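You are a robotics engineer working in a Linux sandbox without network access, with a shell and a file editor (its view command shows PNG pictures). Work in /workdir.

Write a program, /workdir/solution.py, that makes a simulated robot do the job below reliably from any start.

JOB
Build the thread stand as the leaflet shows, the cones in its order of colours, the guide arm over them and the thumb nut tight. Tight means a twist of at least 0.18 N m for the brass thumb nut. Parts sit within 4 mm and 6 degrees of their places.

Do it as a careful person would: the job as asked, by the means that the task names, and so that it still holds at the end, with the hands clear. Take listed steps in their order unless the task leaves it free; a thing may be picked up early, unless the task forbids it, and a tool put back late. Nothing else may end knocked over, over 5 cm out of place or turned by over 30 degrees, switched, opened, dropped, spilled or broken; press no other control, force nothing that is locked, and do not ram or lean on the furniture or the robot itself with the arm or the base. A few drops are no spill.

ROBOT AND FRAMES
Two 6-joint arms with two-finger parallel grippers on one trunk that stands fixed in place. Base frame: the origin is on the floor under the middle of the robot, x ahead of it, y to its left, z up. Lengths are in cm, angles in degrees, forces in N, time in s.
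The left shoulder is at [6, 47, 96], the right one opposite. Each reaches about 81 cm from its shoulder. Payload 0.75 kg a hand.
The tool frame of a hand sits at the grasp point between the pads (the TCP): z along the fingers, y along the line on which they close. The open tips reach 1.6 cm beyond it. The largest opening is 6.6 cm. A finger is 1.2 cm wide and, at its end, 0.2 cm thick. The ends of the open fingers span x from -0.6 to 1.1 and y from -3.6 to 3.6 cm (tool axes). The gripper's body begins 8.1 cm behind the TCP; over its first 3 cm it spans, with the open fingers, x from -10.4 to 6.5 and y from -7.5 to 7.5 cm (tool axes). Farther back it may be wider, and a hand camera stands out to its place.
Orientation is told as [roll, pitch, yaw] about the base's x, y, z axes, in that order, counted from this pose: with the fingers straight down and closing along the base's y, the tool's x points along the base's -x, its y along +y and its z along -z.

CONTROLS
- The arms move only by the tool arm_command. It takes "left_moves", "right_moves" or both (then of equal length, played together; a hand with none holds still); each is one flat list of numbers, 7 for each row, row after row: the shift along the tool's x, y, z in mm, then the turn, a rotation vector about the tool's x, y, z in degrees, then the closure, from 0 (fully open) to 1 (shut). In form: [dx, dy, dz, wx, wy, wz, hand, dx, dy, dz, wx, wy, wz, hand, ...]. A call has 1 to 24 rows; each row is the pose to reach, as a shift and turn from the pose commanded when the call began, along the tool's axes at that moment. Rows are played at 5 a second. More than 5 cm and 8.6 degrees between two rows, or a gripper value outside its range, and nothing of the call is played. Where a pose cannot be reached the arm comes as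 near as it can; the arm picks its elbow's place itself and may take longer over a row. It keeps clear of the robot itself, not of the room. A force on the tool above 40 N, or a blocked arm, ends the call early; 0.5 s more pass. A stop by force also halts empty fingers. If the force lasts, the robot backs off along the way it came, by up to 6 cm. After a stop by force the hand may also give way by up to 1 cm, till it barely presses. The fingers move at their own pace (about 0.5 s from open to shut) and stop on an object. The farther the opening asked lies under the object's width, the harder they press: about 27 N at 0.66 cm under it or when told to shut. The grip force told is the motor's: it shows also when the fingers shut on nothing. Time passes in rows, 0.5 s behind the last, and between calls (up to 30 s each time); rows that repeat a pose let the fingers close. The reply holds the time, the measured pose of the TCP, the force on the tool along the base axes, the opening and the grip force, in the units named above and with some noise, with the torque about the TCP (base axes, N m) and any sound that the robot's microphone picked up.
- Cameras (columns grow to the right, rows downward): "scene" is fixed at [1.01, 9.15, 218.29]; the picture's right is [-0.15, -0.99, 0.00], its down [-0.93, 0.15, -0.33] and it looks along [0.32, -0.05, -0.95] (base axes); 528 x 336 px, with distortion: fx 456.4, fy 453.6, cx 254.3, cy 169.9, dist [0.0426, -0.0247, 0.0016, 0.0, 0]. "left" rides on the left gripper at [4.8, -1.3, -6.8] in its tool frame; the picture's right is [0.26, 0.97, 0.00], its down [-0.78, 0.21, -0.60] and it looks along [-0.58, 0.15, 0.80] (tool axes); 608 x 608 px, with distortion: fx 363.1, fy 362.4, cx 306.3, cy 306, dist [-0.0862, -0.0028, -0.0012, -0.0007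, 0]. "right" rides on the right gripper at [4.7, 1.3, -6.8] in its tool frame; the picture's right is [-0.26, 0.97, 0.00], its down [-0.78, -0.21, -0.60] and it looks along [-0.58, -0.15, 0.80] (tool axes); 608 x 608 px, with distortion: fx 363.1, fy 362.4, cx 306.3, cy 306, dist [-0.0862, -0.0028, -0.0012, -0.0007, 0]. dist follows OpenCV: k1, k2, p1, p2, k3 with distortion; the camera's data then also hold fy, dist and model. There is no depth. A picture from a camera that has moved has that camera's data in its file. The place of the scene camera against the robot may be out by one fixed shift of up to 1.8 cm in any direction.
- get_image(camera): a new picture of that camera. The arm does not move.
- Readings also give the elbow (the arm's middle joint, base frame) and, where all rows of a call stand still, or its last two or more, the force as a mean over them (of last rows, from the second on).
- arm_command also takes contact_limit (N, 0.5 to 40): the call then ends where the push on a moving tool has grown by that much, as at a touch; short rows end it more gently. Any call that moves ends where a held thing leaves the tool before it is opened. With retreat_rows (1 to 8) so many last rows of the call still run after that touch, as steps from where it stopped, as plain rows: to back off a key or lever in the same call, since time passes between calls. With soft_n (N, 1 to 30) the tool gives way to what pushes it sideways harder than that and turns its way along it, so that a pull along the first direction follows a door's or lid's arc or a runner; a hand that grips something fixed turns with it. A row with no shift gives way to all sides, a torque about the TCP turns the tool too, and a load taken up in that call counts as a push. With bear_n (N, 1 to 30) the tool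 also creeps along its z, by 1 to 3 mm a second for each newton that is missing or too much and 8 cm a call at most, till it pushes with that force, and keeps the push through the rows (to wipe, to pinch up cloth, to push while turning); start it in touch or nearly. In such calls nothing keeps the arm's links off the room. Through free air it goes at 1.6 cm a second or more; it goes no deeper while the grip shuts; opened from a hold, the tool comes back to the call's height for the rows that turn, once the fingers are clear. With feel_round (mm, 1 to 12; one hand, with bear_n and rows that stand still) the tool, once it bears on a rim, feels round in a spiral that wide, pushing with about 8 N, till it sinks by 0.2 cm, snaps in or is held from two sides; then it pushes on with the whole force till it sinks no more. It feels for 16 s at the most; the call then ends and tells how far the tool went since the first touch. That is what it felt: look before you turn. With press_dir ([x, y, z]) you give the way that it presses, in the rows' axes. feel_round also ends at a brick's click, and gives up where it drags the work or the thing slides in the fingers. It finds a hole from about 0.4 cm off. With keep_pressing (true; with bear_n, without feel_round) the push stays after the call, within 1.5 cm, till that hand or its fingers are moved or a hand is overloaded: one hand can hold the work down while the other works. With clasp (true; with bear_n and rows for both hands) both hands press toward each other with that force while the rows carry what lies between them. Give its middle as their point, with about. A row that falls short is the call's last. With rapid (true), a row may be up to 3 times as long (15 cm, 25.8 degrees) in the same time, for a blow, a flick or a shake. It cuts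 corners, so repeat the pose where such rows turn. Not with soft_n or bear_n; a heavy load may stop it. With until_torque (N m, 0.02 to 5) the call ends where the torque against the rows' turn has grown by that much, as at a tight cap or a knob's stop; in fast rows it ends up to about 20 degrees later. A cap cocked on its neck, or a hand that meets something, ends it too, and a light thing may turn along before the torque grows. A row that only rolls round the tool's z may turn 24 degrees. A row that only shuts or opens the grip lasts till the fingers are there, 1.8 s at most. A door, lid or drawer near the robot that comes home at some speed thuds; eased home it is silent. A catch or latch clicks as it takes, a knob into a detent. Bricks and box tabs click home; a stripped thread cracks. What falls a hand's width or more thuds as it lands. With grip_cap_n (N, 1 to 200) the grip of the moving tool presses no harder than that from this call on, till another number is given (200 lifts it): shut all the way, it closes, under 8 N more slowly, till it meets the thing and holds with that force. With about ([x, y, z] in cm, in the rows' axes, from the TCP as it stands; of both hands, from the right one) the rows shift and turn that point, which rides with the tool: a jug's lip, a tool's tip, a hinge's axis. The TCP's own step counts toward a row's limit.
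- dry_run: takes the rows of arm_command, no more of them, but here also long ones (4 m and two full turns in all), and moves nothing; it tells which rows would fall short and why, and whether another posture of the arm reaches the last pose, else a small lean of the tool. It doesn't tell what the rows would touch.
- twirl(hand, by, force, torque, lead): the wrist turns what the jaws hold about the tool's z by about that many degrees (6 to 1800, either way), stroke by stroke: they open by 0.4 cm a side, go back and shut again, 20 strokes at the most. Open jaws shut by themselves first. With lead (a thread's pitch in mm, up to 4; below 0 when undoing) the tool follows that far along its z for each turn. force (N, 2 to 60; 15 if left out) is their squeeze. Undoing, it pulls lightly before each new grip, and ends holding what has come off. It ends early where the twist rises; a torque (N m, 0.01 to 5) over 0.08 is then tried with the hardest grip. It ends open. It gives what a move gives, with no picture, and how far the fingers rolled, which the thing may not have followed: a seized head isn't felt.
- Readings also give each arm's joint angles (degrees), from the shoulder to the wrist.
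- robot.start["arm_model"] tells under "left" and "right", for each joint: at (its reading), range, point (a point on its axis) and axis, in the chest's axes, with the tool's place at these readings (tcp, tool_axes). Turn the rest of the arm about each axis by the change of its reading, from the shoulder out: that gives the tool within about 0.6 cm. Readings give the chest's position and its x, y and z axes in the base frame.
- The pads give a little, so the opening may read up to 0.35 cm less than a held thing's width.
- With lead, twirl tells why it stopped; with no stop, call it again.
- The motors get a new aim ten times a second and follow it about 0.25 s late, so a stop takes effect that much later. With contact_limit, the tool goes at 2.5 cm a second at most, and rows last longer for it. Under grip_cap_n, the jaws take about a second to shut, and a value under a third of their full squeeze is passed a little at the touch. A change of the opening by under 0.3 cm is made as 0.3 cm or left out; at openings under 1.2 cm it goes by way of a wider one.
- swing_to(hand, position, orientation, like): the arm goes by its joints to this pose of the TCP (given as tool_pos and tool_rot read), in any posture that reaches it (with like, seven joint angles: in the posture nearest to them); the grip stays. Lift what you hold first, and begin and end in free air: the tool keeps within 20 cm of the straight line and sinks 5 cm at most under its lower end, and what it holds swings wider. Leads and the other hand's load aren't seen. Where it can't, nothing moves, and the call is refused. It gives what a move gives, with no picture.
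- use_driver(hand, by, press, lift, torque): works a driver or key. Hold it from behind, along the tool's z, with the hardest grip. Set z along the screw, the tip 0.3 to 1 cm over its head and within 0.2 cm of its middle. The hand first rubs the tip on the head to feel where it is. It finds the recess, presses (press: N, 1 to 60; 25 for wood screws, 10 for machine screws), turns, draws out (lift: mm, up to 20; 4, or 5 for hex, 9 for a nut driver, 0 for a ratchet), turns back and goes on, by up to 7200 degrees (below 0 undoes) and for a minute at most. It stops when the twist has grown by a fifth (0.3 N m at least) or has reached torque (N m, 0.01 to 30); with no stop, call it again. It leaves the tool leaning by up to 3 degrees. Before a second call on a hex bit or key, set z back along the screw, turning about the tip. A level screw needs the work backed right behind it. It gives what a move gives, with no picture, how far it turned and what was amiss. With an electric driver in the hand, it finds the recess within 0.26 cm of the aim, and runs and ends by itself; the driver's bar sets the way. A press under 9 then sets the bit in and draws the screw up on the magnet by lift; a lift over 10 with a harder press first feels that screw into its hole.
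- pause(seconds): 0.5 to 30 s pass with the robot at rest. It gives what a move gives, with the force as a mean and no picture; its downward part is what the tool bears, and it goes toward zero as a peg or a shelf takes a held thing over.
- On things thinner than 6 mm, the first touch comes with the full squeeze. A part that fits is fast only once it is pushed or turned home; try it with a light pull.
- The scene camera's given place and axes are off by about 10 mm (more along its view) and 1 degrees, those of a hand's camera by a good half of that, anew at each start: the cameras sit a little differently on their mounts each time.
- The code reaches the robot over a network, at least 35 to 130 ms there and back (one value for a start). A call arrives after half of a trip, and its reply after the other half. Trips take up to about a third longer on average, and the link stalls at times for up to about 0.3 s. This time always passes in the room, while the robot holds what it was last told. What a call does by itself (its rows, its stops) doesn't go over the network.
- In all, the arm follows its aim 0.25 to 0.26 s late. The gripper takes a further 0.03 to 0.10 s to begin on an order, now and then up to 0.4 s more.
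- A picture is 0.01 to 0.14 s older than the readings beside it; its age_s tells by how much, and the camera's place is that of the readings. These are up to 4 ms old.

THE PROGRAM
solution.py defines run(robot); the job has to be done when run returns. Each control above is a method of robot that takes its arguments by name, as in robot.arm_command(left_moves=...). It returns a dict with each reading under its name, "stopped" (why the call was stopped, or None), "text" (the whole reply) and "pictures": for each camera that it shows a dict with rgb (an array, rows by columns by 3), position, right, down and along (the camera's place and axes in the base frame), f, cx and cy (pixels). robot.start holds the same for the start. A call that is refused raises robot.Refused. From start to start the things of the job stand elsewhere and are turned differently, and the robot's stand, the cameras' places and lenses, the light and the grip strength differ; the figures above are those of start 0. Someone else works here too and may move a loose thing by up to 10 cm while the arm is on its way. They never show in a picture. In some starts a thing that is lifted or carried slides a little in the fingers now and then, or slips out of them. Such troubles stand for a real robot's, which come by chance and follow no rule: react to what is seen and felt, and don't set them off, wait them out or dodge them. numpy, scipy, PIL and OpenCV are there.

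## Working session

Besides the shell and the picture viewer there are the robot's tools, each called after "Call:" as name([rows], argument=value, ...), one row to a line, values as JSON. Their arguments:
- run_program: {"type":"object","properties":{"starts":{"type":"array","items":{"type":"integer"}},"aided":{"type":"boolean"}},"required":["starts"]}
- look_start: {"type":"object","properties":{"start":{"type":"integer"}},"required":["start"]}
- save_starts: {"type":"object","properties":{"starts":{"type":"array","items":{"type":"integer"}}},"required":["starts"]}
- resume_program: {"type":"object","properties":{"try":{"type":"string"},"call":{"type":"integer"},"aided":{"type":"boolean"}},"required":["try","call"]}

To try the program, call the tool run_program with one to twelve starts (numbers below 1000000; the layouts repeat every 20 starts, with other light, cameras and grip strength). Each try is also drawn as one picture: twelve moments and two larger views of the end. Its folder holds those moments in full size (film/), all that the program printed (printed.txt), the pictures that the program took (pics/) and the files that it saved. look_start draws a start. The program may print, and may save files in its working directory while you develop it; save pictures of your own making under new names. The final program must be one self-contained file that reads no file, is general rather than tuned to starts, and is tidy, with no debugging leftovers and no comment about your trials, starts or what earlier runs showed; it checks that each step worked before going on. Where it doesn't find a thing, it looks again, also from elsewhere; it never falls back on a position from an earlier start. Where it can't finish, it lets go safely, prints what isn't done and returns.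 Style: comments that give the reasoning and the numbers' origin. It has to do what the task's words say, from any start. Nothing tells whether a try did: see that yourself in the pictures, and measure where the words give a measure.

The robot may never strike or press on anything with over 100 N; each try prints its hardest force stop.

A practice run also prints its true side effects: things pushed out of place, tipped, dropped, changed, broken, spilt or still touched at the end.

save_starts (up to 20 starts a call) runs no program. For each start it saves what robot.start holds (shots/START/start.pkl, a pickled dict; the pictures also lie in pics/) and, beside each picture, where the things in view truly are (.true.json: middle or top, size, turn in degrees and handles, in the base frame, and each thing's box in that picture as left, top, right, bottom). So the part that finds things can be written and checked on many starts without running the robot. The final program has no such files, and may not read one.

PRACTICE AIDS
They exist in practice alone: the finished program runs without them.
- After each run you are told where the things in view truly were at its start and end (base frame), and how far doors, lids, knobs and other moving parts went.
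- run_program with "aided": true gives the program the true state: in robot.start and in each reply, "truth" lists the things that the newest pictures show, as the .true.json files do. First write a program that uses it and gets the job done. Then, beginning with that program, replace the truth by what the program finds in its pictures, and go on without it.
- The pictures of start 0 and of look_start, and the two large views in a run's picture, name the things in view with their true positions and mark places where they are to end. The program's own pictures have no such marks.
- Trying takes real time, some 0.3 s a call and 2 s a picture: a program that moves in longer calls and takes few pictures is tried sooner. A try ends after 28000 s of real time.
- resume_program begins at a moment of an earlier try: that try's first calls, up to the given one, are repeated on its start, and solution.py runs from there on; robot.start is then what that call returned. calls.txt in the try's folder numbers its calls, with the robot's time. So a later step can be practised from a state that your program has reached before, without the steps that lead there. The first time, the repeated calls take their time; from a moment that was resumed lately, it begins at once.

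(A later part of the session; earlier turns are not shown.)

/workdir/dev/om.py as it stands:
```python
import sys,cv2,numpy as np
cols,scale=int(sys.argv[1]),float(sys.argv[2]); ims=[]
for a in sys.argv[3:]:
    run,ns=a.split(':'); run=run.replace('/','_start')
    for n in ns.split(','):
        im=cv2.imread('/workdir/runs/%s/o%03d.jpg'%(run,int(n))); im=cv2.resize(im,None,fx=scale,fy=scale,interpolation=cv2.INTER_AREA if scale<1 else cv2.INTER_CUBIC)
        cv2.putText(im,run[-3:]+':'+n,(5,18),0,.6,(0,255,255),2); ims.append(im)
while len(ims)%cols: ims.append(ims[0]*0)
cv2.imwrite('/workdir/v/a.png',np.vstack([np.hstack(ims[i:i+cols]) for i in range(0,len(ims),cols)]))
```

```bash
cd /workdir; cat src/f_arm.py; sed -n 1,200p src/j_nut.py; cat dev/dbg.py
```

```text
# ---------------------------------------------------------------------------------------------
# Moving an arm. The joints are soft and stick, so commands are worked out joint by joint.
# ---------------------------------------------------------------------------------------------

class Trouble(Exception):
    """A step didn't go as planned; whoever catches it looks again and starts that step anew."""


class Slipped(Trouble):
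    """The part is no longer in the hand."""


class Refusal(Trouble):
    """The robot wouldn't take a call, and nothing has moved."""


OPEN = 6.6  # the largest opening


class Arm(ArmModel):
    def __init__(self, job, side):
        super().__init__(job.belief, job.robot.start, side)
        self.job = job
        self.load, self.load_width = None, 0.0  # the part in hand, and the opening at which it was gripped
        self.grip, self.source = None, None  # how that part was taken, and from which seat
        self.views = 0  # how often the hand's camera has seen that part sit as it does
        self.eyes = []  # the places to which its camera has been sent
        self.bias = np.zeros((2, 6))  # what this arm's friction adds to band(), going down and going up
        self.way = np.zeros(6)  # the direction in which each joint last moved
        self.command, self.synced, self.closure = self.q + self.band(self.q, self.way), False, 0.0

    def band(self, q, way):
        """How far the command has to lead each joint (degrees) to move it `way`: gravity's sag and friction,
        as fitted to the readings of free moves. The shoulder's band alone is over 2 cm wide at the tool."""
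        lever = self.kin.levers(q)
        sag = np.array([0, -0.07, -0.12, 0, -0.05, 0]) - np.array([0, 1.19, 0.36, 5.5, 2.5, 0]) * lever
        friction = np.array([0.15, 0.55 + 0.58 * abs(lever[1]), 0.42, 0.22, 0.25, 0.25])
        return sag + way * friction + self.bias[(way > 0).astype(int), np.arange(6)] * np.abs(way)

    def learn(self, before, free):
        """After a free move, what the joints that moved lag their command by is their band. That doesn't hold
        for a straight wrist or a stretched arm, which the robot may set otherwise than was meant."""
        moved = (np.abs(self.q - before) > 0.15) & (np.sign(self.q - before) == self.way)
        miss = np.where(moved, self.command - self.q - self.band(self.q, self.way), 0)
        if not self.synced:
            self.command = self.command - miss
        elif free and abs(self.q[4]) > 8 and self.q[2] > 33 and np.abs(miss).max() < 1:
            self.bias[(self.way > 0).astype(int), np.arange(6)] += 0.4 * miss

    def steps(self, start, end, shift, turn):
        """Joint commands from one to another, so close that the tool goes at most so far (cm, degrees) between them."""
        twist = twist_between(self.kin.forward(start), self.kin.forward(end))
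        count = max(np.linalg.norm(twist[:3]) / shift, np.linalg.norm(twist[3:]) / (turn * DEG),
                    np.abs(end - start).max() / (2.5 * turn))
        return list(np.linspace(start, end, math.floor(count) + 2)[1:])

    def play(self, commands):
        """Run through joint commands, a row each (more where one would be too long), and give the reply."""
        commands = [step for a, b in zip([self.command] + commands, commands) for step in self.steps(a, b, 4.2, 7.8)]
        for first in range(0, len(commands), 24):
            start, rows = self.kin.forward(self.command), []
            for command in commands[first:first + 24]:
                step = inv(start) @ self.kin.forward(command)
                rows += [*step[:3, 3] * 10, *rotvec(step[:3, :3]) / DEG, self.closure]
            reply = self.job.call("arm_command", **{self.side + "_moves": [float(v) for v in rows]})
            self.command = command
            if reply["stopped"]:
                self.stopped(reply)
        return reply

    def stopped(self, reply):
        """A call that ends early leaves the command near where the tool is; the next swing sets it anew."""
        self.command, self.synced = self.q + self.band(self.q, self.way), False
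        self.check_grip()
        raise Trouble(f"the {self.side} arm was stopped: {reply['stopped']}")

    @property
    def has_lost_load(self):
        return self.load and self.width < self.load_width - min(0.6 * self.load_width, 0.8)

    def check_grip(self):
        if self.has_lost_load:
            raise Slipped(f"the {self.load.kind.name} slipped out of the {self.side} hand")

    def joints_along(self, A, B, like, splits=2):
        """The joints at pose B, led up to by those on the way from A where a joint has far to go."""
        q = self.joints_for(B, like)
        if q is not None and np.abs(q - like).max() < 14:
            return [q]
        if q is None or not splits:
            raise Trouble(f"the {self.side} arm can't follow the path")
        half = nudged(A, twist_between(A, B) / 2)
        first = self.joints_along(A, half, like, splits - 1)
        return first + self.joints_along(half, B, first[-1], splits - 1)

    def follow(self, poses, free=True):
        """Lead the tool through true poses, one a row. A joint that has to turn round first gets a row in
        which only its command crosses the band, so that all joints start together and the path is straight."""
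        before, path = self.q, [self.q]
        for A, B in zip([self.tool] + poses, poses):
            path += self.joints_along(A, B, path[-1])
        path, commands, command, way = np.array(path), [], self.command.copy(), self.way.copy()
        anchor = path[0].copy()  # where each joint is held by friction
        for k in range(1, len(path)):
            ahead = path[min(k + 2, len(path) - 1)] - anchor
            moving = np.abs(ahead) > 0.025
            turned = moving & (np.sign(ahead) != way)
            way = np.where(moving, np.sign(ahead), way)
            if turned[1]:
                commands.append(np.where(moving, anchor + self.band(anchor, 0.9 * way), command))
            command = np.where(moving, path[k] + self.band(path[k], way), command)
            anchor = np.where(moving, way * np.maximum(way * path[k], way * anchor), anchor)
            commands.append(command)
        self.way = way
        reply = self.play(commands + commands[-1:])
        self.learn(before, free)
        return reply

    def line(self, goal, speed=8.0, free=True):
        """Go straight to a true pose at `speed` cm a second."""
        start = self.tool
        twist = twist_between(start, goal)
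        rows = math.ceil(max(np.linalg.norm(twist[:3]) / (speed / 5), np.linalg.norm(twist[3:]) / (4 * DEG), 1))
        return self.follow([nudged(start, twist * k / rows) for k in range(1, rows + 1)], free)

    def rise(self, height, speed=5.0, free=False):
        """Go straight up. An arm that is too stretched for it tips the hand, which brings the wrist nearer."""
        for tip in (0, 2, 5, 9, 14):
            goal = raised(self.tool @ pose(None, PAD) @ pose(rot([0, -tip * DEG, 0])) @ pose(None, -PAD), height)
            if allowed(self, self.joints_for(goal)):
                return self.line(goal, speed, free=free)

    def miss(self, goal, point=(0, 0, 0)):
        """The twist that still parts the tool from a goal, told at a point of the tool's frame."""
        at = pose(None, point)
        return twist_between(self.tool @ at, goal @ at)

    def sparing(self, goal, point):
        """The goal or, where the shoulder would have to turn round for a small step, the nearest pose without it.
        Crossing the shoulder's band shakes the other joints, and the wrist can put the point in place as well."""
        weights = np.array([1, 1, 0.4, 5, 5, 5])  # a degree of lean counts like 0.09 cm
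        slope, miss = carried(self.kin.jacobian(self.q), self.tool[:3, :3] @ point), self.miss(goal, point)
        if not -0.6 < np.linalg.solve(slope, miss)[1] * self.way[1] < 0:
            return goal
        slope[:, 1] = 0
        step = np.linalg.lstsq(slope * weights[:, None], miss * weights, rcond=None)[0]
        return self.true_pose(self.q + step) if np.linalg.norm((miss - slope @ step) * weights) < 0.08 else goal

    def settle(self, goal, within=0.1, point=(0, 0, 0), speed=8.0, tries=4):
        """Go to a pose, and correct by the readings. Height counts less: it is the loosest and matters least.
        Where a correction gains little, friction is higher than reckoned, and the next one aims beyond the goal."""
        aim, last = goal, np.inf
        for _ in range(tries):
            self.line(self.sparing(aim, point), speed)
            miss = np.linalg.norm(self.miss(goal, point) * [1, 1, 0.4, 8, 8, 8])
            if miss < within:
                return
            if 0.7 * last < miss < 0.6:
                aim = nudged(aim, 0.7 * self.miss(goal))
            last = miss

    def swing_command(self, q, start):
        way = np.where(np.abs(q - start) > 0.05, np.sign(q - start), self.way)
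        return q + self.band(q, way), way

    def swing(self, q, splits=3):
        """Go by the joints. A swing that the robot refuses as a whole is asked for in halves."""
        before = self.q
        command, way = self.swing_command(q, before)
        if self.synced and min(before[2], q[2]) < 42 and min(before[4], q[4]) > 10:
            # A stretched arm reads its own friction and inertia as a great force, so it goes slowly, in rows.
            self.way = way
            self.play(self.steps(self.command, command, 2.4, 6) + [command])
            return self.learn(before, False)
        T = self.kin.forward(command)
        try:
            reply = self.job.call("swing_to", hand=self.side, position=T[:3, 3].tolist(),
                                  orientation=to_rpy(T[:3, :3]).tolist(), like=np.insert(command, 2, 0).tolist())
        except Refusal:
            if not splits:
                raise
            self.swing((before + q) / 2, splits - 1)
            return self.swing(q, splits - 1)
        self.command, self.way, self.synced = command, way, True
        if reply["stopped"]:
            self.stopped(reply)
        self.learn(before, False)

    @property
    def opening(self):
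        return OPEN * (1 - self.closure)

    def set_opening(self, width):
        """The fingers take 0.5 s for their whole way and may start 0.5 s late: three rows and the call's tail."""
        closure = float(np.clip(1 - width / OPEN, 0, 1))
        if abs(closure - self.closure) > 0.01:
            self.closure = closure
            self.play([self.command] * 3)


# ---------------------------------------------------------------------------------------------
# Screwing the thumb nut down
# ---------------------------------------------------------------------------------------------

TIGHT = 0.18  # N m, as the job says


class Spanner:
    """The nut is too far out for an upright hand, so a tilted one swings round the stud in strokes.

    The pads limit the twist. They slip on the nut at about 0.01 N m for each newton of grip, which is
    enough for the job and too little to harm an M6 thread."""
    # With the pads' middle under 0.95 cm up the nut, the finger tips drag the guide arm along; over 1.8 cm they
    # miss the knurls.
    GRIP, HOME = Grip((0, 0, 1.33), 2.74), MAST_SHOULDER + HUB_TOP
    FIRM = 0.12  # N m; twice what it takes to turn the nut while it runs free
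    ASKEW = 3.0  # degrees; with the mast's lean, that takes the guide arm's middle 3 mm from its place

    def __init__(self, hands, nut):
        """Choose the arm for a wide swing with little tilt, and mark the headings at which the twist is read."""
        self.hands, self.nut, self.guide, room = hands, nut, hands.scene.one(GUIDE), hands.room_at(nut.seat)
        options = [(sweep(arm, room, self.GRIP, nut.seat.at(self.HOME), tilt), arm, tilt)
                   for arm in hands.arms for tilt in TILTS]
        options = [(headings, arm, tilt) for headings, arm, tilt in options if len(headings) > 4
                   and stance(arm, room, self.GRIP, nut.place, np.median(headings), tilt, hover(NUT, self.GRIP))]
        if not options:
            raise Trouble("neither hand can turn the thumb nut")
        headings, self.arm, self.tilt = max(options, key=lambda option: np.ptp(option[0]) - 2.2 * option[2])
        # The twist rises and falls with the knurls every 30 degrees, so it takes four readings 14 degrees apart.
        self.marks = np.linspace(headings[0], headings[-1], max(round(np.ptp(headings) / 14), 4) + 1)
        self.middle, self.gap = np.mean(headings), 0.0

    def at(self, heading, shift=(0, 0, 0)):
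        return pose(None, shift) @ self.GRIP.tool(self.nut.place, heading, self.tilt)

    @property
    def heading(self):
        return bearing(self.arm.tool[:3, 2] - self.arm.tool[:3, 0])

    def turn_to(self, heading, shift=(0, 0, 0)):
        """Swing round the stud; gives the twist about it that is read at the end (N m)."""
        arm, turn = self.arm, wrapped(heading - self.heading)
        headings = self.heading + np.linspace(0, turn, math.floor(abs(turn) / 7.5) + 2)[1:]
        reply = arm.follow([self.at(heading, shift) for heading in headings], free=arm.opening > 0)
        lever = (arm.tool[:3, 3] - self.nut.place[:3, 3]) / 100
        return reply[arm.side + "_torque"][2] + np.cross(lever, reply[arm.side + "_wrist_force"])[2]

    def look(self):
        """See how far the nut still is over the guide arm's hub, and how the guide arm is turned."""
        self.hands.scene.jostle(self.nut.seat.parent)
        self.guide.loosen(spread(0, [0, 0, 2]))
        for doubt in (0.03, 0.3):
            self.nut.loosen(spread([0, 0, doubt], 0))
            if self.hands.sees(self.nut, self.arm):
                self.gap = self.hands.offset(self.nut, self.nut.seat)[0][2] - self.HOME
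                return
        raise Trouble("the thumb nut doesn't show on the stud")

    def grip_at(self, mark):
        """A stretched arm overdoes small corrections, so a miss is made good by a new swing with another aim."""
        arm, trim = self.arm, np.zeros(3)
        for _ in range(5):
            self.turn_to(mark, trim)
            self.look()
            miss = arm.miss(self.at(mark), PAD)[:3]
            if np.abs(miss).max() < 0.33:
                arm.set_opening(0)
                if abs(arm.miss(self.at(mark), PAD)[2]) < 0.45 and self.GRIP.fits(arm.width):
                    return
                self.let_go()
            trim += 0.7 * miss
            self.turn_to(mark + math.copysign(22, self.middle - mark), trim)
        raise Trouble("the fingers don't get a fair grip on the thumb nut")

    def let_go(self):
        self.arm.set_opening(self.GRIP.width + SLACK)

    def idle_stroke(self):
        """What the joints' own friction reads as at the marks."""
        self.turn_to(self.marks[0])
        return [self.turn_to(mark) for mark in self.marks[1:]]

    def turn_gripping(self, heading):
        """Turn with the nut between the pads; gives the twist, or None if the nut has walked out between them.
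        While it is high on the stud, a push of 2 N makes the thread take hold."""
        width = self.arm.width
        try:
            twist = self.turn_to(heading, -0.25 * UP * (self.gap > 0.35))
        except Trouble:
            if self.arm.width > width - 0.15:
                raise
        return twist if self.arm.width > width - 0.15 else None

    def stroke(self, first, idle):
        """Grip at a mark and turn till the swing ends, the nut stands or it is lost.
        Gives the last four twists if they are firm, else none."""
        twists, firm = [], False
        self.grip_at(self.marks[first])
        for mark, friction in zip(self.marks[first + 1:], idle[first:]):
            twist = self.turn_gripping(mark)
            if twist is None:
                break
            twists.append(twist - friction)
            firm = np.mean(twists[-4:]) > self.FIRM
            if firm and len(twists) > 3:
                self.turn_gripping(self.heading + 2.5)  # takes the mast back to the middle of its play
                break
        if not firm:
            self.nut.place = raised(self.nut.place, -THREAD * (self.marks[first] - mark) / 360 * (self.gap > 0))
        self.let_go()
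        return twists[-4:] * int(firm)

    def straighten(self):
        """If the guide arm has been clamped askew, slacken the nut until its own weight squares it on the
        mast again; tells whether that was needed."""
        for strokes in range(5):
            self.look()
            if abs(self.hands.skew(self.guide)) < self.ASKEW or self.gap > 0.3:
                break
            self.grip_at(self.marks[-1])
            self.turn_to(self.marks[0])
            self.let_go()
        return strokes > 0

    def screw_down(self):
        """Gives the twist that the nut has withstood on the guide arm."""
        hands, arm = self.hands, self.arm
        hands.part, arm.grip = self.nut, self.GRIP
        hands.park(hands.other(arm))
        hands.travel(arm, arm.joints_for(self.at(self.middle, UP * hover(NUT, self.GRIP))))
        self.let_go()
        self.look()
        arm.settle(self.at(self.middle), 0.2, PAD, speed=5)
        idle = np.median([self.idle_stroke() for _ in range(3)], 0)
        twists, twist, slackenings = [], 0.0, 0  # the twists of the latest strokes, as long as each was firm
        for _ in range(round(1.5 * (self.nut.seat.height - self.HOME) / THREAD * 360 / np.ptp(self.marks)) + 20):
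            latest = self.stroke((len(self.marks) - 5) // 2 * bool(twists), idle)
            twists = twists + latest if latest else []
            if twists and slackenings < 3 and self.straighten():
                twists, slackenings = [], slackenings + 1
            # The thread keeps the highest twist that it has had. A single reading may be 0.04 N m off, so a fifth
            # of them have to vouch for it.
            twist = np.quantile(twists, 0.8) if len(twists) > 15 and self.gap < 0.3 else 0.0
            if twist > TIGHT + 0.04 or len(twists) > 31:
                break
        self.turn_to(self.middle)
        arm.rise(hover(NUT, self.GRIP))
        return twist


import pickle, time, traceback, os
np.set_printoptions(precision=2, suppress=True, linewidth=200)
LOG = open("dbg.txt", "w")
def say(*a): print(*a, file=LOG, flush=True)
class Rec:
    def __init__(self, robot):
        self._r = robot; self.start = robot.start; self.Refused = robot.Refused; self.pics = 0
        self.log = [("start", {}, self._strip(robot.start))]
    def _strip(self, r):
        r = dict(r)
        if r.get("pictures"): r["pictures"] = {c: {k: v for k, v in p.items() if k != "rgb"} for c, p in r["pictures"].items()}
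        return r
    def __getattr__(self, name):
        f = getattr(self._r, name)
        def call(**kw):
            try: r = f(**kw)
            except self.Refused as e:
                self.log.append((name, kw, {"refused": str(e)})); say("REFUSED", name, e); raise
            self.log.append((name, kw, self._strip(r)))
            if r.get("stopped"): say("STOPPED", r["stopped"])
            snd = [l for l in r.get("text", "").splitlines() if "sound" in l.lower() or "heard" in l.lower()]
            if snd: say("SOUND", snd)
            return r
        return call
REC = [None]
BASE_CALL = [0]
def nth(): return sum("refused" not in l[2] for l in REC[0].log) - 1 + BASE_CALL[0]
def wrap(cls, name, before=None, after=None):
    f = getattr(cls, name)
    def g(self, *a, **k):
        if before: before(self, *a, **k)
        try: r = f(self, *a, **k)
        except Trouble as e:
            if not getattr(e, "told", 0): e.told = 1; say("TROUBLE in", name, nth(), type(e).__name__, e)
            raise
        if after: after(self, r, *a, **k)
        return r
    setattr(cls, name, g)
def tag(t): return t if isinstance(t, str) else t.kind.name[:4] + str(t.slot.start // 6 - 8)
def dbg_overlay(shot):
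    im = shot.view.rgb.astype(np.uint8)
    for t, f in shot.fits.items():
        if not hasattr(f, "edges"): continue
        ok = t in shot.seen or t == "fingers"
        for p, s in list(zip(f.edges.motion(f.place)[0], f.edges.support))[::2]:
            cv2.circle(im, tuple(np.round(p * 8).astype(int)), 5, ((0, 255, 0) if s > .4 else (255, 0, 0)) if ok else (0, 120, 255), -1, cv2.LINE_AA, 3)
    return np.ascontiguousarray(im[::-1, ::-1, ::-1])
SHOTS, LAST = [0], []
def after_take_in(sc, r, shot):
    LAST[:] = LAST[-1:] + [(shot, SHOTS[0] + 1)]
    SHOTS[0] += 1; cv2.imwrite("o%03d.jpg" % SHOTS[0], dbg_overlay(shot), [cv2.IMWRITE_JPEG_QUALITY, 88])
    if not shot.arm.load and not any(a.load for a in sc.arms) or shot.missed: say("    o%d %s" % (SHOTS[0], shot.arm.side[0]), " ".join("%s%s %.2f/%.2f/%.0f/%.1f" % ("+" if t in shot.seen else "-", tag(t), f.support, f.contrast, f.blur, getattr(f, "surprise", 9))
        for t, f in shot.fits.items() if t != "fingers" and f.in_view and t in sc.things and (t.holder or t in shot.missed or (t in shot.seen and f.surprise > 3.5))))
wrap(Scene, "take_in", after=after_take_in)
def state(arm):
    r = [l[2] for l in REC[0].log[-4:] if "clock" in l[2] and arm.side + "_width" in l[2]]
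    r = r[-1] if r else None
    return "" if r is None else "t%.0f F%s M%s w%.2f g%.0f" % (r["clock"], r[arm.side + "_wrist_force"], r[arm.side + "_torque"], r[arm.side + "_width"], r[arm.side + "_grasp_force"])
def after_line(arm, r, goal, *a, **k):
    m = arm.miss(goal, arm.load.place[:3, 3] if arm.load else PAD); say("   #%d line %s z%.1f miss" % (nth(), arm.side[0], goal[2, 3]), m[:3], m[3:] / DEG, state(arm))
wrap(Arm, "line", after=after_line)
wrap(Arm, "swing", after=lambda arm, r, q, *a: say("   #%d swing %s" % (nth(), arm.side[0]), np.round(q), "miss", arm.q - q))
wrap(Arm, "set_opening", after=lambda arm, r, w, **k: say("   #%d open %s %.1f" % (nth(), arm.side[0], w), state(arm)))
def after_check(job, r, arm, *a, **k):
    t = arm.load; ax = t.place[:3, 2]
    for sh, n in LAST[-2:]:
        if t in sh.fits: cv2.imwrite("o%03d.jpg" % n, dbg_overlay(sh), [cv2.IMWRITE_JPEG_QUALITY, 88])
    say("   held #%d" % nth(), " ".join("o%d%s%s%.2f/%.0f/%.1f" % (n, sh.arm.side[0], "+" if t in sh.seen else "-", sh.fits[t].support, getattr(sh.fits[t], "blur", 0), sh.fits[t].surprise) for sh, n in LAST[-2:] if t in sh.fits), apply(t.place, arm.grip.point), "pitch %.1f roll %.1f" % (math.degrees(math.atan2(-ax[0], -ax[2])), math.degrees(math.asin(ax[1]))), "sd", np.sqrt(np.diag(job.belief.cov)[t.slot][:3]))
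wrap(Hands, "check_load", after=after_check)
wrap(Hands, "offset", after=lambda job, r, t, s: say("   offset", r[0], "lean %.1f" % r[1], "yaw %.1f" % wrapped(bearing((inv(s.at(0)) @ t.world)[:3, 0]), t.kind.symmetry or 1e-9), "entry %.2f height %.2f" % (s.entry, s.height)))
wrap(Hands, "take", before=lambda job, t, s, *a, **k: say("TAKE #%d" % nth(), tag(t), t.place[:3, 3], s.arm.side, "tilt", s.tilt, "heading %.0f" % s.heading, "grip", s.grip.point, "cost %.1f" % s.cost, "cpu %.0f" % time.process_time()))
wrap(Hands, "put", before=lambda job, seat, s, *a, **k: say("PUT #%d" % nth(), seat.place[:3, 3], "heading %.0f" % s.heading, "cost %.1f" % s.cost))
wrap(Hands, "post_watcher", after=lambda job, r, *a, **k: job.watcher or say("UNWATCHED"))
wrap(Scene, "grant_jump", after=lambda sc, r, shots, t, j: r and say("JUMP #%d" % nth(), tag(t)))
wrap(Hands, "watch_anew", before=lambda job, seat, s: say("ANEW #%d" % nth(), job.blind_side(s.arm.load, seat)), after=lambda job, r, seat, s: say("   now", job.blind_side(s.arm.load, seat), bool(job.watcher)))
wrap(Hands, "line_up", before=lambda job, seat, s, h, aside: say("  LINEUP #%d" % nth(), aside))
for _n in ("enter", "travel"): wrap(Hands, _n)
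def _ck(job, kind): job.call("pause", seconds=0.5); checkpoint(kind.name.split()[-1], job); say("HUES", job.scene.leaflet_hues, [unit(c.hue + 1e-9) for c in job.scene.all(CONE)]) if kind is SPINDLE else None
wrap(Job, "install", before=_ck)
def _tg(job): job.call("pause", seconds=0.5); checkpoint("tighten", job)
wrap(Job, "tighten", before=_tg)
_build = Job.build
def _b(job):
    try: _build(job)
    except Trouble: raise
    except Exception as e:
        say("CRASH", repr(e), " < ".join("%s:%d" % (f.name, f.lineno) for f in traceback.extract_tb(e.__traceback__)[::-1] if f.name != "g")); raise
Job.build = _b
wrap(Job, "lose", before=lambda job, t: say("LOSE", tag(t), t.world[:3, 3]))
wrap(Job, "best_relay", after=lambda job, r, t, *a, **k: say("RELAY", tag(t), t.place[:3, 3], "%.1f" % r[0], r[1] and r[1].place[:3, 3]))
wrap(Thing, "move_to", before=lambda t, p, *a: None if t.holder else say("MOVED", tag(t), t.place[:3, 3], p[:3, 3]))
TW = []
wrap(Spanner, "turn_to", after=lambda sp, r, *a: TW.append(r))
def _true_nut():
    for n, k, r in REC[0].log[::-1]:
        t = [t for t in r.get("truth") or [] if "nut" in t["name"]]
        g = [t["yaw"] + 90 for t in r.get("truth") or [] if "guide" in t["name"]]
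        if t: return t[0]["yaw"], t[0]["centre"], g
wrap(Spanner, "stroke", after=lambda sp, r, first, idle: say("STROKE #%d" % nth(), first, "firm" if r else "    ", "gap %.2f" % sp.gap, np.array([t - i for t, i in zip(TW, idle[first:])]), "z%.2f" % sp.arm.miss(sp.at(sp.heading), PAD)[2], _true_nut()))
wrap(Spanner, "grip_at", after=lambda sp, r, m: (TW.clear(), say("   gripped #%d" % nth(), sp.arm.miss(sp.at(m), PAD)[:3])))
wrap(Spanner, "look", after=lambda sp, r: say("   look #%d skew %.1f" % (nth(), sp.hands.skew(sp.guide)), _true_nut(), sp.arm.miss(sp.at(sp.heading), PAD)[:3]))
wrap(Spanner, "straighten", after=lambda sp, r: r and say("SLACKENED #%d" % nth()))
wrap(Spanner, "screw_down", before=lambda sp: say("SPANNER", sp.arm.side, sp.tilt, sp.marks))
Thing.unsure = 0
def truth_of(t):
    key = {NUT: "nut", GUIDE: "guide", SLEEVE: "sleeve", CONE: "overlock", DISH: "dish", SPINDLE: "spindle", MAST: "mast"}[t.kind]
    for n, k, r in REC[0].log[::-1][:6]:
        c = [x for x in r.get("truth") or [] if key in x["name"]]
        if c:
            x = min(c, key=lambda x: np.linalg.norm(np.array(x["centre"]) - UP * 74 - t.middle))
            return "TRUE %s tilt %s yaw %s" % (np.array(x["centre"]) - UP * 74, x.get("tilt"), x.get("yaw"))
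wrap(Scene, "review", after=lambda sc, r, shot, t: say("  REVIEW o%d" % (SHOTS[0] + 1), tag(t), "unsure", t.unsure, "seen", t in shot.seen, t.middle, "att %.0f %.0f" % t.kind.attitude(t.place), "sup %.2f con %.2f" % (shot.fits[t].support, shot.fits[t].contrast), truth_of(t)))
wrap(Job, "stand_up", before=lambda job, t: say("STANDUP #%d" % nth(), tag(t), t.middle, "att %.0f %.0f" % t.kind.attitude(t.place), "cpu %.0f" % time.process_time()), after=lambda job, r, t: say("  stood", r))
wrap(Hands, "lower", before=lambda job, arm, tool: say("LOWER #%d" % nth(), tool[:3, 3], "fingers", tool[:3, 2], "lean %.0f" % angle((tool @ arm.load.place)[:3, 2], UP)))
wrap(Hands, "stir", before=lambda job, seat, s, h: say("  STIR #%d %.2f" % (nth(), h)))
real_run = run
def main(robot): real_run(robot)
_print = print
def print(*a, **k):
    if "file" not in k: say("PRINT #%d" % nth(), *a); _print("#%d" % nth(), *a)
    else: _print(*a, **k)
def run(robot):
    REC[0] = Rec(robot)
    try: main(REC[0])
    except Exception as e:
        tb = " < ".join("%s:%d" % (f.name, f.lineno) for f in traceback.extract_tb(e.__traceback__)[::-1] if f.name != "g")
        say("CRASH", repr(e), tb); print("CRASH", repr(e), tb)
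    finally:
        pickle.dump(REC[0].log, open("log.pkl", "wb")); say("END calls", nth(), "pics", SHOTS[0], "cpu %.0f" % time.process_time(), "rss", __import__("resource").getrusage(0).ru_maxrss // 1024)
wrap(Hands, "look", before=lambda job, *a: [sh.view.maps.clear() for sh, n in LAST])
class _P(pickle.Pickler):
    def persistent_id(self, o):
        if isinstance(o, Kind): return ("kind", [k for k, v in globals().items() if v is o and k.isupper()][0])
        if isinstance(o, Grip):
            for k, gs in GRIPS.items():
                if o in gs: return ("grip", self.persistent_id(k)[1], gs.index(o))
        if isinstance(o, Rec): return ("robot",)
        if isinstance(o, type) and o.__module__ == __name__: return ("cls", o.__name__)
class _U(pickle.Unpickler):
    def persistent_load(self, p):
        return REC[0] if p[0] == "robot" else GRIPS[globals()[p[1]]][p[2]] if p[0] == "grip" else globals()[p[1]]
def checkpoint(name, *objs):
    with open("ck_%s.pkl" % name, "wb") as f: _P(f).dump(objs)
    say("CHECKPOINT", name, "call", nth())
def restore(path, call): BASE_CALL[0] = call; return _U(open(path, "rb")).load()
os.makedirs("snap", exist_ok=True)
SEAT = [None]
def _snap(job, arm, watcher=None, *a, **k):
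    if "line" in arm.__dict__: return
    with open("snap/%d.pkl" % nth(), "wb") as f: _P(f).dump((job, arm, watcher, a, k, SEAT[0], SHOTS[0]))
wrap(Hands, "check_load", before=_snap)
wrap(Hands, "put", before=lambda job, seat, *a, **k: SEAT.__setitem__(0, seat))
wrap(Hands, "take", before=lambda job, *a, **k: SEAT.__setitem__(0, None))
```

```bash
cd /workdir; cat src/g_room.py; sed -n 95,224p src/b_shapes.py; grep -n "class Thing" -A60 src/d_belief.py
```

```text
# ---------------------------------------------------------------------------------------------
# Clearance: the arm as balls (x, y, z, radius), everything else as upright rounded boxes
# ---------------------------------------------------------------------------------------------

def block_balls(x0, x1, y0, y1, z0, z1):
    low, high = np.array([x0, y0, z0]), np.array([x1, y1, z1])
    inset = (high - low).min() / 2
    rows = [np.linspace(a + inset, b - inset, math.ceil((b - a - 2 * inset) / inset - 1e-6) + 1)
            for a, b in zip(low, high)]
    return [(*centre, 1.2 * inset) for centre in itertools.product(*rows)]


def finger_balls():
    """Rows of balls across the finger, which tapers to an edge 1 cm wide and 0.17 cm thick."""
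    balls, sides = [], ([-1.9, -2.7, -0.16], [1.9, 2.7, 0.83], [0.3, 0.4, 0], [2.8, 3.1, 0.17])
    for z in (1.5, 1.05, 0.5, -0.15, -0.9, -1.8, -2.8, -4.0, -5.3, -6.8):
        x0, x1, y0, y1 = (np.interp(z, [-8.1, -5.5, 1.65], side) for side in sides)
        r = (y1 - y0) / 2
        balls += [(x, y0 + r, z, r + 0.03) for x in np.linspace(x0 + 0.8 * r, x1 - 0.8 * r, 4)]
    return np.array(balls)


FINGER_BALLS = finger_balls()
BODY_BALLS = np.array([ball for block in HAND_BLOCKS for ball in block_balls(*block)])
LINK_RADIUS = 4.2  # of the arm's links with their motors
FAR = 100.0  # the gap to what isn't there


def hand_balls(tool, width):
    """The balls of the fingers, then those of the hand's body."""
    finger = FINGER_BALLS + [0, width / 2, 0, 0]
    balls = np.vstack([finger, finger * [1, -1, 1, 1], BODY_BALLS])
    return np.c_[apply(tool, balls[:, :3]), balls[:, 3]]


def link_balls(arm, q):
    """The tool's pose, and the balls of the forearm and the upper arm's far half."""
    tool, points, _ = arm.kin.chain(q + arm.errors[arm.ZEROS])
    shoulder, elbow, wrist = apply(arm.mount(), points[[1, 2, 4]])
    centres = np.vstack([np.linspace(wrist, elbow, 7), np.linspace(elbow, shoulder, 7)[1:4]])
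    return arm.mount() @ tool, np.c_[centres, np.full(len(centres), LINK_RADIUS)]


def outline_balls(kind, place):
    points = kind.shape.points[::max(len(kind.shape.points) // 150, 1)]
    return np.c_[apply(place, points), np.full(len(points), 0.2)]


def load_balls(arm, tool):
    return outline_balls(arm.load.kind, tool @ arm.load.place) if arm.load else np.zeros((0, 4))


def arm_balls(arm, q, width):
    """A coarse stand-in for a whole arm with its load, for the other one to keep clear of."""
    tool, links = link_balls(arm, q)
    fingers, body = np.split(hand_balls(tool, width), [2 * len(FINGER_BALLS)])
    return np.vstack([fingers[3::4], body, links, load_balls(arm, tool)[::4]])


class Room:
    """What an arm has to keep clear of. Gaps are given less the margin that each sort of neighbour needs."""
    TRUNK = cuboid(-25, 12, -62, 62, -BENCH_HEIGHT, 14)  # the robot's own stand, below the shoulders

    def __init__(self, scene, but=(), balls=None, to_come=(), surroundings=True):
        placed = [(thing.kind, thing.place) for thing in scene.things if thing not in but and not thing.holder]
        solids = [(place @ frame, size) for kind, place in [*placed, *to_come] for frame, size in kind.solids]
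        solids += scene.unknown_solids() * surroundings + [self.TRUNK]
        back = np.array([inv(frame) for frame, _ in solids])
        self.turn, self.shift = back[:, :3, :3].reshape(-1, 3), back[:, :3, 3]
        self.size, self.balls, self.inland = np.array([size for _, size in solids], float), balls, scene.inland

    def distances(self, balls):
        """From each ball to the nearest solid."""
        local = np.abs((balls[:, :3] @ self.turn.T).reshape(len(balls), -1, 3) + self.shift) - self.size[:, :3]
        x, y, z = local[..., 0], local[..., 1], local[..., 2]
        side = np.hypot(np.maximum(x, 0), np.maximum(y, 0)) + np.minimum(np.maximum(x, y), 0) - self.size[:, 3]
        to_solids = np.hypot(np.maximum(side, 0), np.maximum(z, 0)) + np.minimum(np.maximum(side, z), 0)
        return to_solids.min(1) - balls[:, 3]

    def gaps(self, arm, q, width, loaded=False, tips_low=False):
        """The least room left round the arm: toward the things, and toward the other arm."""
        tool, links = link_balls(arm, q)
        balls = np.vstack([hand_balls(tool, width), links] + [load_balls(arm, tool)] * loaded)
        floor = balls[:, 2] - balls[:, 3]
        body = slice(2 * len(FINGER_BALLS), 2 * len(FINGER_BALLS) + len(BODY_BALLS) + len(links))
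        gaps = np.minimum(self.distances(balls), np.inf if tips_low else floor)
        # The body is known less well than the fingers, and swings wider for the same error.
        gaps[body] = np.minimum(gaps[body], floor[body]) - 0.4
        if self.balls is None:
            return np.array([gaps.min(), FAR])
        mine = np.vstack([balls[3:body.start:4], balls[body], balls[body.stop::4]])
        between = np.linalg.norm(mine[:, None, :3] - self.balls[:, :3], axis=2) - mine[:, 3:] - self.balls[:, 3]
        return np.array([gaps.min(), between.min() - 3])  # 3 cm keep the robot's own guard from stepping in

    def gap(self, arm, q, width, **options):
        return self.gaps(arm, q, width, **options).min()


def allowed(arm, q):
    """Inside the joints' ranges with room for the bands, and not so stretched that the elbow loses its say."""
    return q is not None and q[2] > 17 and (q > arm.kin.range[:, 0] + 4).all() and (q < arm.kin.range[:, 1] - 4).all()


def route(arm, goal, room, rng):
    """Joint waypoints to `goal` with 2 cm to spare (less only near tight ends), or None."""
    start = arm.q

    def gaps(q):
        return room.gaps(arm, q, arm.width, loaded=True)

    def corners(q):
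        tool = arm.true_pose(q)
        return np.vstack([tool[:3, 3], load_balls(arm, tool)[::10, :3]])

    ends = [(corners(q), gaps(q)) for q in (start, goal)]
    if ends[1][1].min() < -0.3:
        return None

    def clear(a, b):
        first = arm.command if a is start else a + arm.band(a, np.sign(a - start))
        last, way = arm.swing_command(b, a)
        steps = math.ceil(np.abs((b - a) * [1, 1, 0.8, 0.3, 0.35, 0.3]).max() / 1.5) + 1
        for s in sorted(np.arange(1, steps) / steps, key=lambda s: abs(s - 0.5)):
            # Friction holds a joint until its command has crossed the band.
            q = first + s * (last - first) - (last - b)
            q = np.where((q - a) * way > 0, q, a)
            needed = [tight - 0.25 * np.abs(tight) + 0.25 * np.linalg.norm(corners(q) - end, axis=1).max() - 0.05
                      for end, tight in ends]
            if (gaps(q) < np.minimum(np.minimum(*needed), 2.0)).any():
                return False
        return True

    def lifted(q, height, back=0.0):
        """The same hand higher up and drawn back toward the shoulder, the farther where the reach asks for it."""
        T = arm.true_pose(q)
        outward = unit((T[:3, 3] - arm.kin.shoulder) * [1, 1, 0])
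        for more in (0, 4, 8, 14):
            via = arm.joints_for(pose(T[:3, :3], T[:3, 3] + UP * height - (back + more) * outward), q)
            if allowed(arm, via):
                return via
        return q

    def over(share, height):
        """The hand at a height over the straight line, a share of the way along it."""
        q = start + share * (goal - start)
        return arm.joints_for(pose(arm.true_pose(q)[:3, :3], [*(here + share * (there - here))[:2], height]), q)

    def exposure(vias):
        """The length of the hand's way. It counts more where a part that slips would fall far, or off the bench."""
        path = [start] + vias + [goal]
        spots = np.array([arm.true_pose(q)[:3, 3] for a, b in zip(path, path[1:]) for q in np.linspace(a, b, 5)])
        risk = 1 + spots[:, 2] / 20 + np.maximum(5 + spots[:, 2] / 2 - room.inland(spots), 0) / 3
        return np.linalg.norm(np.diff(spots, axis=0), axis=1) @ (risk[1:] + risk[:-1]) / 2 + 5 * len(vias)

    here, there = (arm.true_pose(q)[:3, 3] for q in (start, goal))
    options = [[]] + [[lifted((start + goal) / 2, h)] for h in (5, 10, 16)]
    for a, b in sorted(itertools.product((0, 4, 9, 16, 24), repeat=2), key=sum)[1:]:
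        options.append([lifted(q, h) for q, h in ((start, a), (goal, b)) if h])
    options += [[lifted(start, h, back)] for h in (0, 5) for back in (6, 14)]
    for _ in range(80):
        middle = (start + goal) / 2 + rng.normal([0, -15, 5, 0, 0, 0], [18, 12, 18, 10, 15, 10])
        if allowed(arm, middle):
            leaving, arriving = (lifted(q, rng.uniform(1, 14), max(rng.uniform(-10, 12), 0)) for q in (start, goal))
            options.append([leaving, middle, arriving])
    if arm.load:  # it may also stay low for a part of the way, and rise only where it has to
        for share, more in itertools.product((0.1, 0.2, 0.3, 0.45, 0.6, 0.8), (0, 2, 5, 10)):
            top = max(here[2], there[2]) + more
            low, high, on = over(share, here[2]), over(share, top), over((1 + share) / 2, top)
            options += [vias for vias in ([high], [low, high], [high, on], [low, high, on])
                        if all(allowed(arm, via) for via in vias)]
        options.sort(key=exposure)
    for vias in options:
        path = [start] + vias + [goal]
        if all(gaps(via).min() > 0.5 for via in vias) and all(clear(a, b) for a, b in zip(path, path[1:])):
            return path[1:]
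    return None


            hidden[near] |= np.where(rate < 0, t, 0).max(1) < np.where(rate >= 0, t, 1).min(1)
        return hidden


def cylinder(radius, z0, z1, x=0.0, y=0.0):
    """A solid is the pose of its middle and its half sizes: x, y and z, and a radius that rounds it off."""
    return pose(None, [x, y, (z0 + z1) / 2]), [0, 0, (z1 - z0) / 2, radius]


def cuboid(x0, x1, y0, y1, z0, z1, frame=np.eye(4)):
    middle = [(x0 + x1) / 2, (y0 + y1) / 2, (z0 + z1) / 2]
    return frame @ pose(None, middle), [(x1 - x0) / 2, (y1 - y0) / 2, (z1 - z0) / 2, 0]


class Kind:
    """A sort of thing: its edges, its colour class, and the solids that the hands keep clear of.

    `symmetry` is the turn about its upright axis after which it looks the same (0: any turn)."""

    def __init__(self, name, paint, symmetry, shape, solids):
        self.name, self.paint, self.symmetry, self.shape, self.solids = name, paint, symmetry, shape, solids
        self.height = shape.points[:, 2].max()

    def heights(self, place):
        return apply(place, self.shape.points)[:, 2]

    def attitude(self, place):
        """The heading and the lean of a thing, as `tipped` takes them. The guide arm tips about its bar only."""
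        heading = bearing(np.cross(place[:3, 1], UP) if self.symmetry else place[:3, 2])
        return heading, math.degrees(math.atan2(place[:3, 2] @ rz(heading)[:, 0], place[2, 2]))


# The kit's sizes, measured by fitting these outlines to close pictures of the parts. Each origin is in
# the middle of the underside, except where told.
PITCH, SOCKET_X, PLATE_TOP, BOSS_TOP, SOCKET_TOP = 9.5, 6.0, 1.0, 3.2, 5.2  # the base's holes end on its plate
RACK_FLOOR, RACK_TOP, RACK_SPINDLES, RACK_MAST = 0.6, 3.6, (7.5, 3.0, -1.5), -7.0
SPINDLE_TOP, MAST_SHOULDER, TENON_TOP, STUD_TOP, HUB_TOP = 9.5, 19.0, 20.75, 21.95, 1.8
DISH_FLOOR, DISH_TOP = 0.25, 1.6
NUT_COLLAR, THREAD = 0.5, 0.1  # the collar slips over the stud before the thread (M6) takes hold
LEAFLET_FACE = pose(rot([0, 30.2 * DEG, 0]), [0, 0, 0.5])  # x into the sheet, z up along it
LEAFLET_WIDTH, LEAFLET_LENGTH = 42.0, 30.0


def base_kind():
    """Origin under the middle boss, x toward the socket."""
    corners = [(-3.88, 13.92), (-3.88, -13.92), (4.47, -13.92), (8.27, -2.86), (8.27, 2.86), (4.47, 13.92)]
    plate = [ring(rounded(corners, 1.9, inset), z) for inset, z in ((0, 0), (0, 0.8), (0.06, 0.94), (0.2, 1))]
    shape = Shape(0.4).loft(plate)
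    solids = [cuboid(-3.9, 5.5, -13.9, 13.9, 0, 1), cuboid(5.5, 8.3, -9, 9, 0, 1),
              cuboid(4.8, 7.2, -1.2, 1.2, 1, SOCKET_TOP)]
    for y in (-PITCH, 0, PITCH):
        shape.lathe([(1.4, 1), (1.2, BOSS_TOP), (0.54, BOSS_TOP), (0.43, 3.1), (0.43, 2.2)], (0, y),
                    creases=(0, 1, 3), skip=(4,))
        solids.append(cylinder(1.35, 1, BOSS_TOP, 0, y))
    shape.lathe([(1.2, 1), (1.2, SOCKET_TOP), (0.7, SOCKET_TOP), (0.63, 5.1), (0.63, 4.2)], (SOCKET_X, 0), SQUARE,
                creases=(0, 1, 3), upright_creases=True, skip=(4,))
    return Kind("base", "slate", 360, shape, solids)


def guide_kind():
    """Origin under the hub's hole, x pointing away from the cross bar."""
    stem, bar = (-5.3, -1.2, -0.6, 0.6, 0, 1.2), (-6.7, -5.3, -10.7, 10.7, 0, 1.2)
    shape = Shape().lathe([(0.48, 0), (1.2, 0), (1.2, HUB_TOP), (0.48, HUB_TOP), (0.43, 1.7), (0.43, 0.8)],
                          outline=SQUARE, creases=(0, 1, 2, 4), upright_creases=True, skip=(5,))
    shape.block(*stem, creases=(0, 1)).block(*bar, creases=(0, 1), upright_creases=True)
    for y in (-PITCH, 0, PITCH):
        shape.lathe([(0.49, 1.2), (0.49, 1.25)], (-SOCKET_X, y), CIRCLE[::2], creases=(1,), skip=(0,))
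    solids = [cuboid(-1.2, 1.2, -1.2, 1.2, 0, HUB_TOP), cuboid(*stem), cuboid(*bar)]
    return Kind("guide arm", "white", 360, shape, solids)


def leaflet_kind():
    """Origin at the middle of the lower edge; the sheet leans back along x."""
    edge = oblong(-0.03, 0.03, -LEAFLET_WIDTH / 2, LEAFLET_WIDTH / 2)
    shape = Shape(0.8).loft([ring(edge, 0.5), ring(edge, 0.5) + LEAFLET_FACE[:3, 2] * LEAFLET_LENGTH])
    return Kind("leaflet", "white", 360, shape, [cuboid(-0.2, 0.6, -21.2, 21.2, 0, LEAFLET_LENGTH, LEAFLET_FACE),
                                                 cuboid(0, 19.3, -21, 21, 0, 0.5)])


BASE, GUIDE, LEAFLET = base_kind(), guide_kind(), leaflet_kind()
CROSS_BAR = Kind("cross bar", GUIDE.paint, 360, GUIDE.shape, GUIDE.solids[2:])
RACK = Kind("rack", "vivid", 180,
            Shape(0.4).block(-2.2, 2.2, -10, 10, 0, RACK_TOP, creases=(0, 1), upright_creases=True),
            [cuboid(-2.2, 2.2, -10, 10, 0, RACK_TOP)])
# The rods' feet are left out: polished steel mirrors what it is near, and a hole's rim is easily taken for them.
SPINDLE = Kind("spindle", None, 0,
               Shape(0.2, 0.03).lathe([(0.4, 0), (0.4, 9.4), (0.3, SPINDLE_TOP)], creases=(2,), skip=(0,)),
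               [cylinder(0.4, 0, SPINDLE_TOP)])
MAST = Kind("mast", None, 90,
            Shape(0.25, 0.04).lathe([(0.6, 0), (0.6, MAST_SHOULDER), (0.39, MAST_SHOULDER), (0.39, TENON_TOP)],
                                    outline=SQUARE, creases=(1, 3), upright_creases=True, skip=(0,))
                             .lathe([(0.29, TENON_TOP), (0.29, STUD_TOP)], skip=(0,)),
            [cuboid(-0.6, 0.6, -0.6, 0.6, 0, MAST_SHOULDER), cylinder(0.45, MAST_SHOULDER, STUD_TOP)])
DISH = Kind("dish", "white", 0,
            Shape().lathe([(0.42, 0.14), (3, 0.14), (3, 0.45), (2.85, 0.45), (2.85, 0.25), (1, 0.25), (1, 1.6),
                           (0.42, 1.6), (0.42, 0.6)], creases=(0, 2, 6, 7), skip=(3, 4, 5, 8)),
            [cylinder(3, 0, 0.35), cylinder(1, 0, 1.6)])
SLEEVE = Kind("sleeve", "black", 0,
              Shape(0.25).lathe([(0.44, 0), (1.54, 0), (1.64, 0.15), (1.37, 2.96), (1.22, 3.18), (0.44, 3.18),
                                 (0.44, 2.2)], creases=(0, 5), skip=(6,)),
              [cylinder(1.6, 0, 3.2)])
CONE = Kind("cone", "vivid", 0,
            Shape(rough=0.04).lathe([(2.05, 0), (2.05, 0.67), (2.58, 0.91), (2.8, 1.46), (2.04, 8.45), (1.75, 8.97),
                                     (1.34, 9.07), (1.29, 10), (0.99, 10), (0.99, 9)], creases=(1, 6, 7, 8), skip=(9,)),
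            [cylinder(2.8, 0, 4), cylinder(2.5, 4, 6.5), cylinder(2.25, 6.5, 9), cylinder(1.3, 9, 10)])
NUT = Kind("thumb nut", "vivid", 0,
           Shape().lathe([(0.4, 0), (0.7, 0), (0.7, 0.45), (1.22, 0.45), (1.37, 0.58), (1.37, 1.18), (1.22, 1.42),
                          (0.31, 1.42), (0.31, 0.4)], creases=(0, 1, 7), skip=(8,)),
           [cylinder(1.4, 0, 1.42)])


def finger_shape(side):
    """A finger in the tool's frame, y counted from its pad: a wedge that bulges behind its middle."""
    rings = [[(1.9, 0.6, -8.1), (1.9, 2.8, -8.1), (-1.9, 2.8, -8.1), (-1.9, 0.3, -8.1)],
             [(2.7, 0.65, -5.5), (2.5, 2.9, -5.5), (-2.7, 2.9, -5.5), (-2.7, 0.6, -5.5)],
             [(2.1, 0.6, -4), (1.97, 2.61, -4), (-2.17, 2.61, -4), (-2.17, 0.55, -4)],
             [(0.83, 0, 1.66), (0.83, 0.17, 1.66), (-0.16, 0.17, 1.63), (-0.16, 0, 1.63)]]
    rings = (np.array(rings) * [1, side, 1])[:, ::side]
    return Shape().loft(rings[2:], skip=(0,)), Shape().loft(rings)


FINGER_TIPS, FINGERS = zip(finger_shape(1), finger_shape(-1))
# The rest of the hand as blocks in the tool's frame: rail, hand camera, the block opposite it, and wrist.
HAND_BLOCKS = [(-2.8, 2.8, -7.5, 7.5, -11, -8.1), (4, 6.6, -2.9, 2.9, -9.2, -6.4), (-10.5, -3, -2.7, 2.7, -14.6, -9.4),
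               (-3.2, 3.2, -3.2, 3.2, -23, -11)]
HAND = Shape(2.0)
for hand_block in HAND_BLOCKS:
    HAND.block(*hand_block)


58:class Thing:
59-    """Something on the bench or in a hand; `place` is then its pose in that hand's frame."""
60-
61-    def __init__(self, belief, kind, place, doubt, link=None):
62-        self.belief, self.kind, self.place = belief, kind, place
63-        self.holder, self.seat, self.hue = None, None, np.zeros(3)
64-        self.sightings, self.misses = 0, 0
65-        self.unsure = 0  # after a fall: how many close views have yet to agree on the way it lies
66-        belief.enrol(self, 6)
67-        belief.renew(self.slot, doubt, None if link is None else np.pad(link, ((0, 0), (0, 6))))
68-
69-    def nudge(self, twist):
70-        self.place = nudged(self.place, twist)
71-
72-    @property
73-    def world(self):
74-        return self.holder.tool @ self.place if self.holder else self.place
75-
76-    @property
77-    def middle(self):
78-        return apply(self.world, self.kind.shape.centre)
79-
80-    @property
81-    def lean(self):
82-        return angle(self.world[:3, 2], UP)
83-
84-    def frame(self, offset=np.eye(4)):
85-        """The pose of a frame fixed to the thing, and how the filter's state moves it."""
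86-        if self.holder:
87-            tool, slope = self.holder.frame()
88-            slope = carried(slope, tool[:3, :3] @ self.place[:3, 3])
89-        else:
90-            tool, slope = np.eye(4), self.belief.blank()
91-        slope[:, self.slot] = both_ways(tool[:3, :3])
92-        world = tool @ self.place
93-        return world @ offset, carried(slope, world[:3, :3] @ offset[:3, 3])
94-
95-    def loosen(self, doubt):
96-        self.belief.cov[self.slot, self.slot] += doubt
97-
98-    def move_to(self, place, link, doubt):
99-        """Give the thing a new place, which shares the errors that `link` tells of."""
100-        self.place, self.holder, self.misses = place, None, 0
101-        self.belief.renew(self.slot, doubt, link)
102-
103-
104-class ArmModel:
105-    """Where a hand and its camera truly are, given what the motors read.
106-
107-    The errors are joint zeros (degrees), the shift and lean of the arm's mount, a remainder that changes
108-    as the arm moves on, and the camera's seat. Their sizes follow the robot's data sheet."""
109-    ZEROS, MOUNT, REST, SEAT = slice(0, 6), slice(6, 12), slice(12, 18), slice(18, 24)
110-    REMAINDER = spread(0.05, 0.1)
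111-
112-    def __init__(self, belief, start, side):
113-        self.belief, self.side, self.kin = belief, side, Kinematics(start, side)
114-        self.errors, self.seatings = np.zeros(24), 0
115-        self.errors[8] = -BENCH_HEIGHT
116-        belief.enrol(self, 24)
117-        cov = np.zeros((24, 24))
118-        cov[self.ZEROS, self.ZEROS] = np.diag(np.array([0.9, 0.9, 0.9, 2.7, 2.7, 2.7]) ** 2)
```

```bash
cd /workdir; python dev/om.py 4 0.5 039/206:2,3,4,8 2>&1 | tail -1; grep -c . runs/039_start206/dbg.txt; grep -n "DROP\|LOSE" runs/039_start206/dbg.txt | head; grep -l "slipped" runs/*/printed.txt | head -50
```

```text
2402
418:DROP #363 cone2 [46.76 11.12 19.46]
422:LOSE cone2 [46.78 11.52 14.46]
484:DROP #408 cone2 [43.51  5.99 14.19]
490:LOSE cone2 [43.39  5.75  9.21]
716:LOSE guid13 [32.58 10.73  3.05]
793:DROP #671 thum12 [ 54.46 -17.67  13.3 ]
799:LOSE thum12 [ 54.53 -17.55  12.66]
runs/017_start51/printed.txt
runs/031_start141/printed.txt
runs/031_start144/printed.txt
runs/031_start145/printed.txt
runs/031_start147/printed.txt
runs/031_start149/printed.txt
runs/031_start152/printed.txt
runs/032_start201/printed.txt
runs/032_start202/printed.txt
runs/032_start203/printed.txt
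runs/032_start207/printed.txt
runs/038_start202/printed.txt
runs/039_start200/printed.txt
runs/039_start201/printed.txt
runs/039_start202/printed.txt
runs/039_start203/printed.txt
runs/039_start204/printed.txt
runs/039_start205/printed.txt
runs/039_start206/printed.txt
runs/039_start207/printed.txt
```

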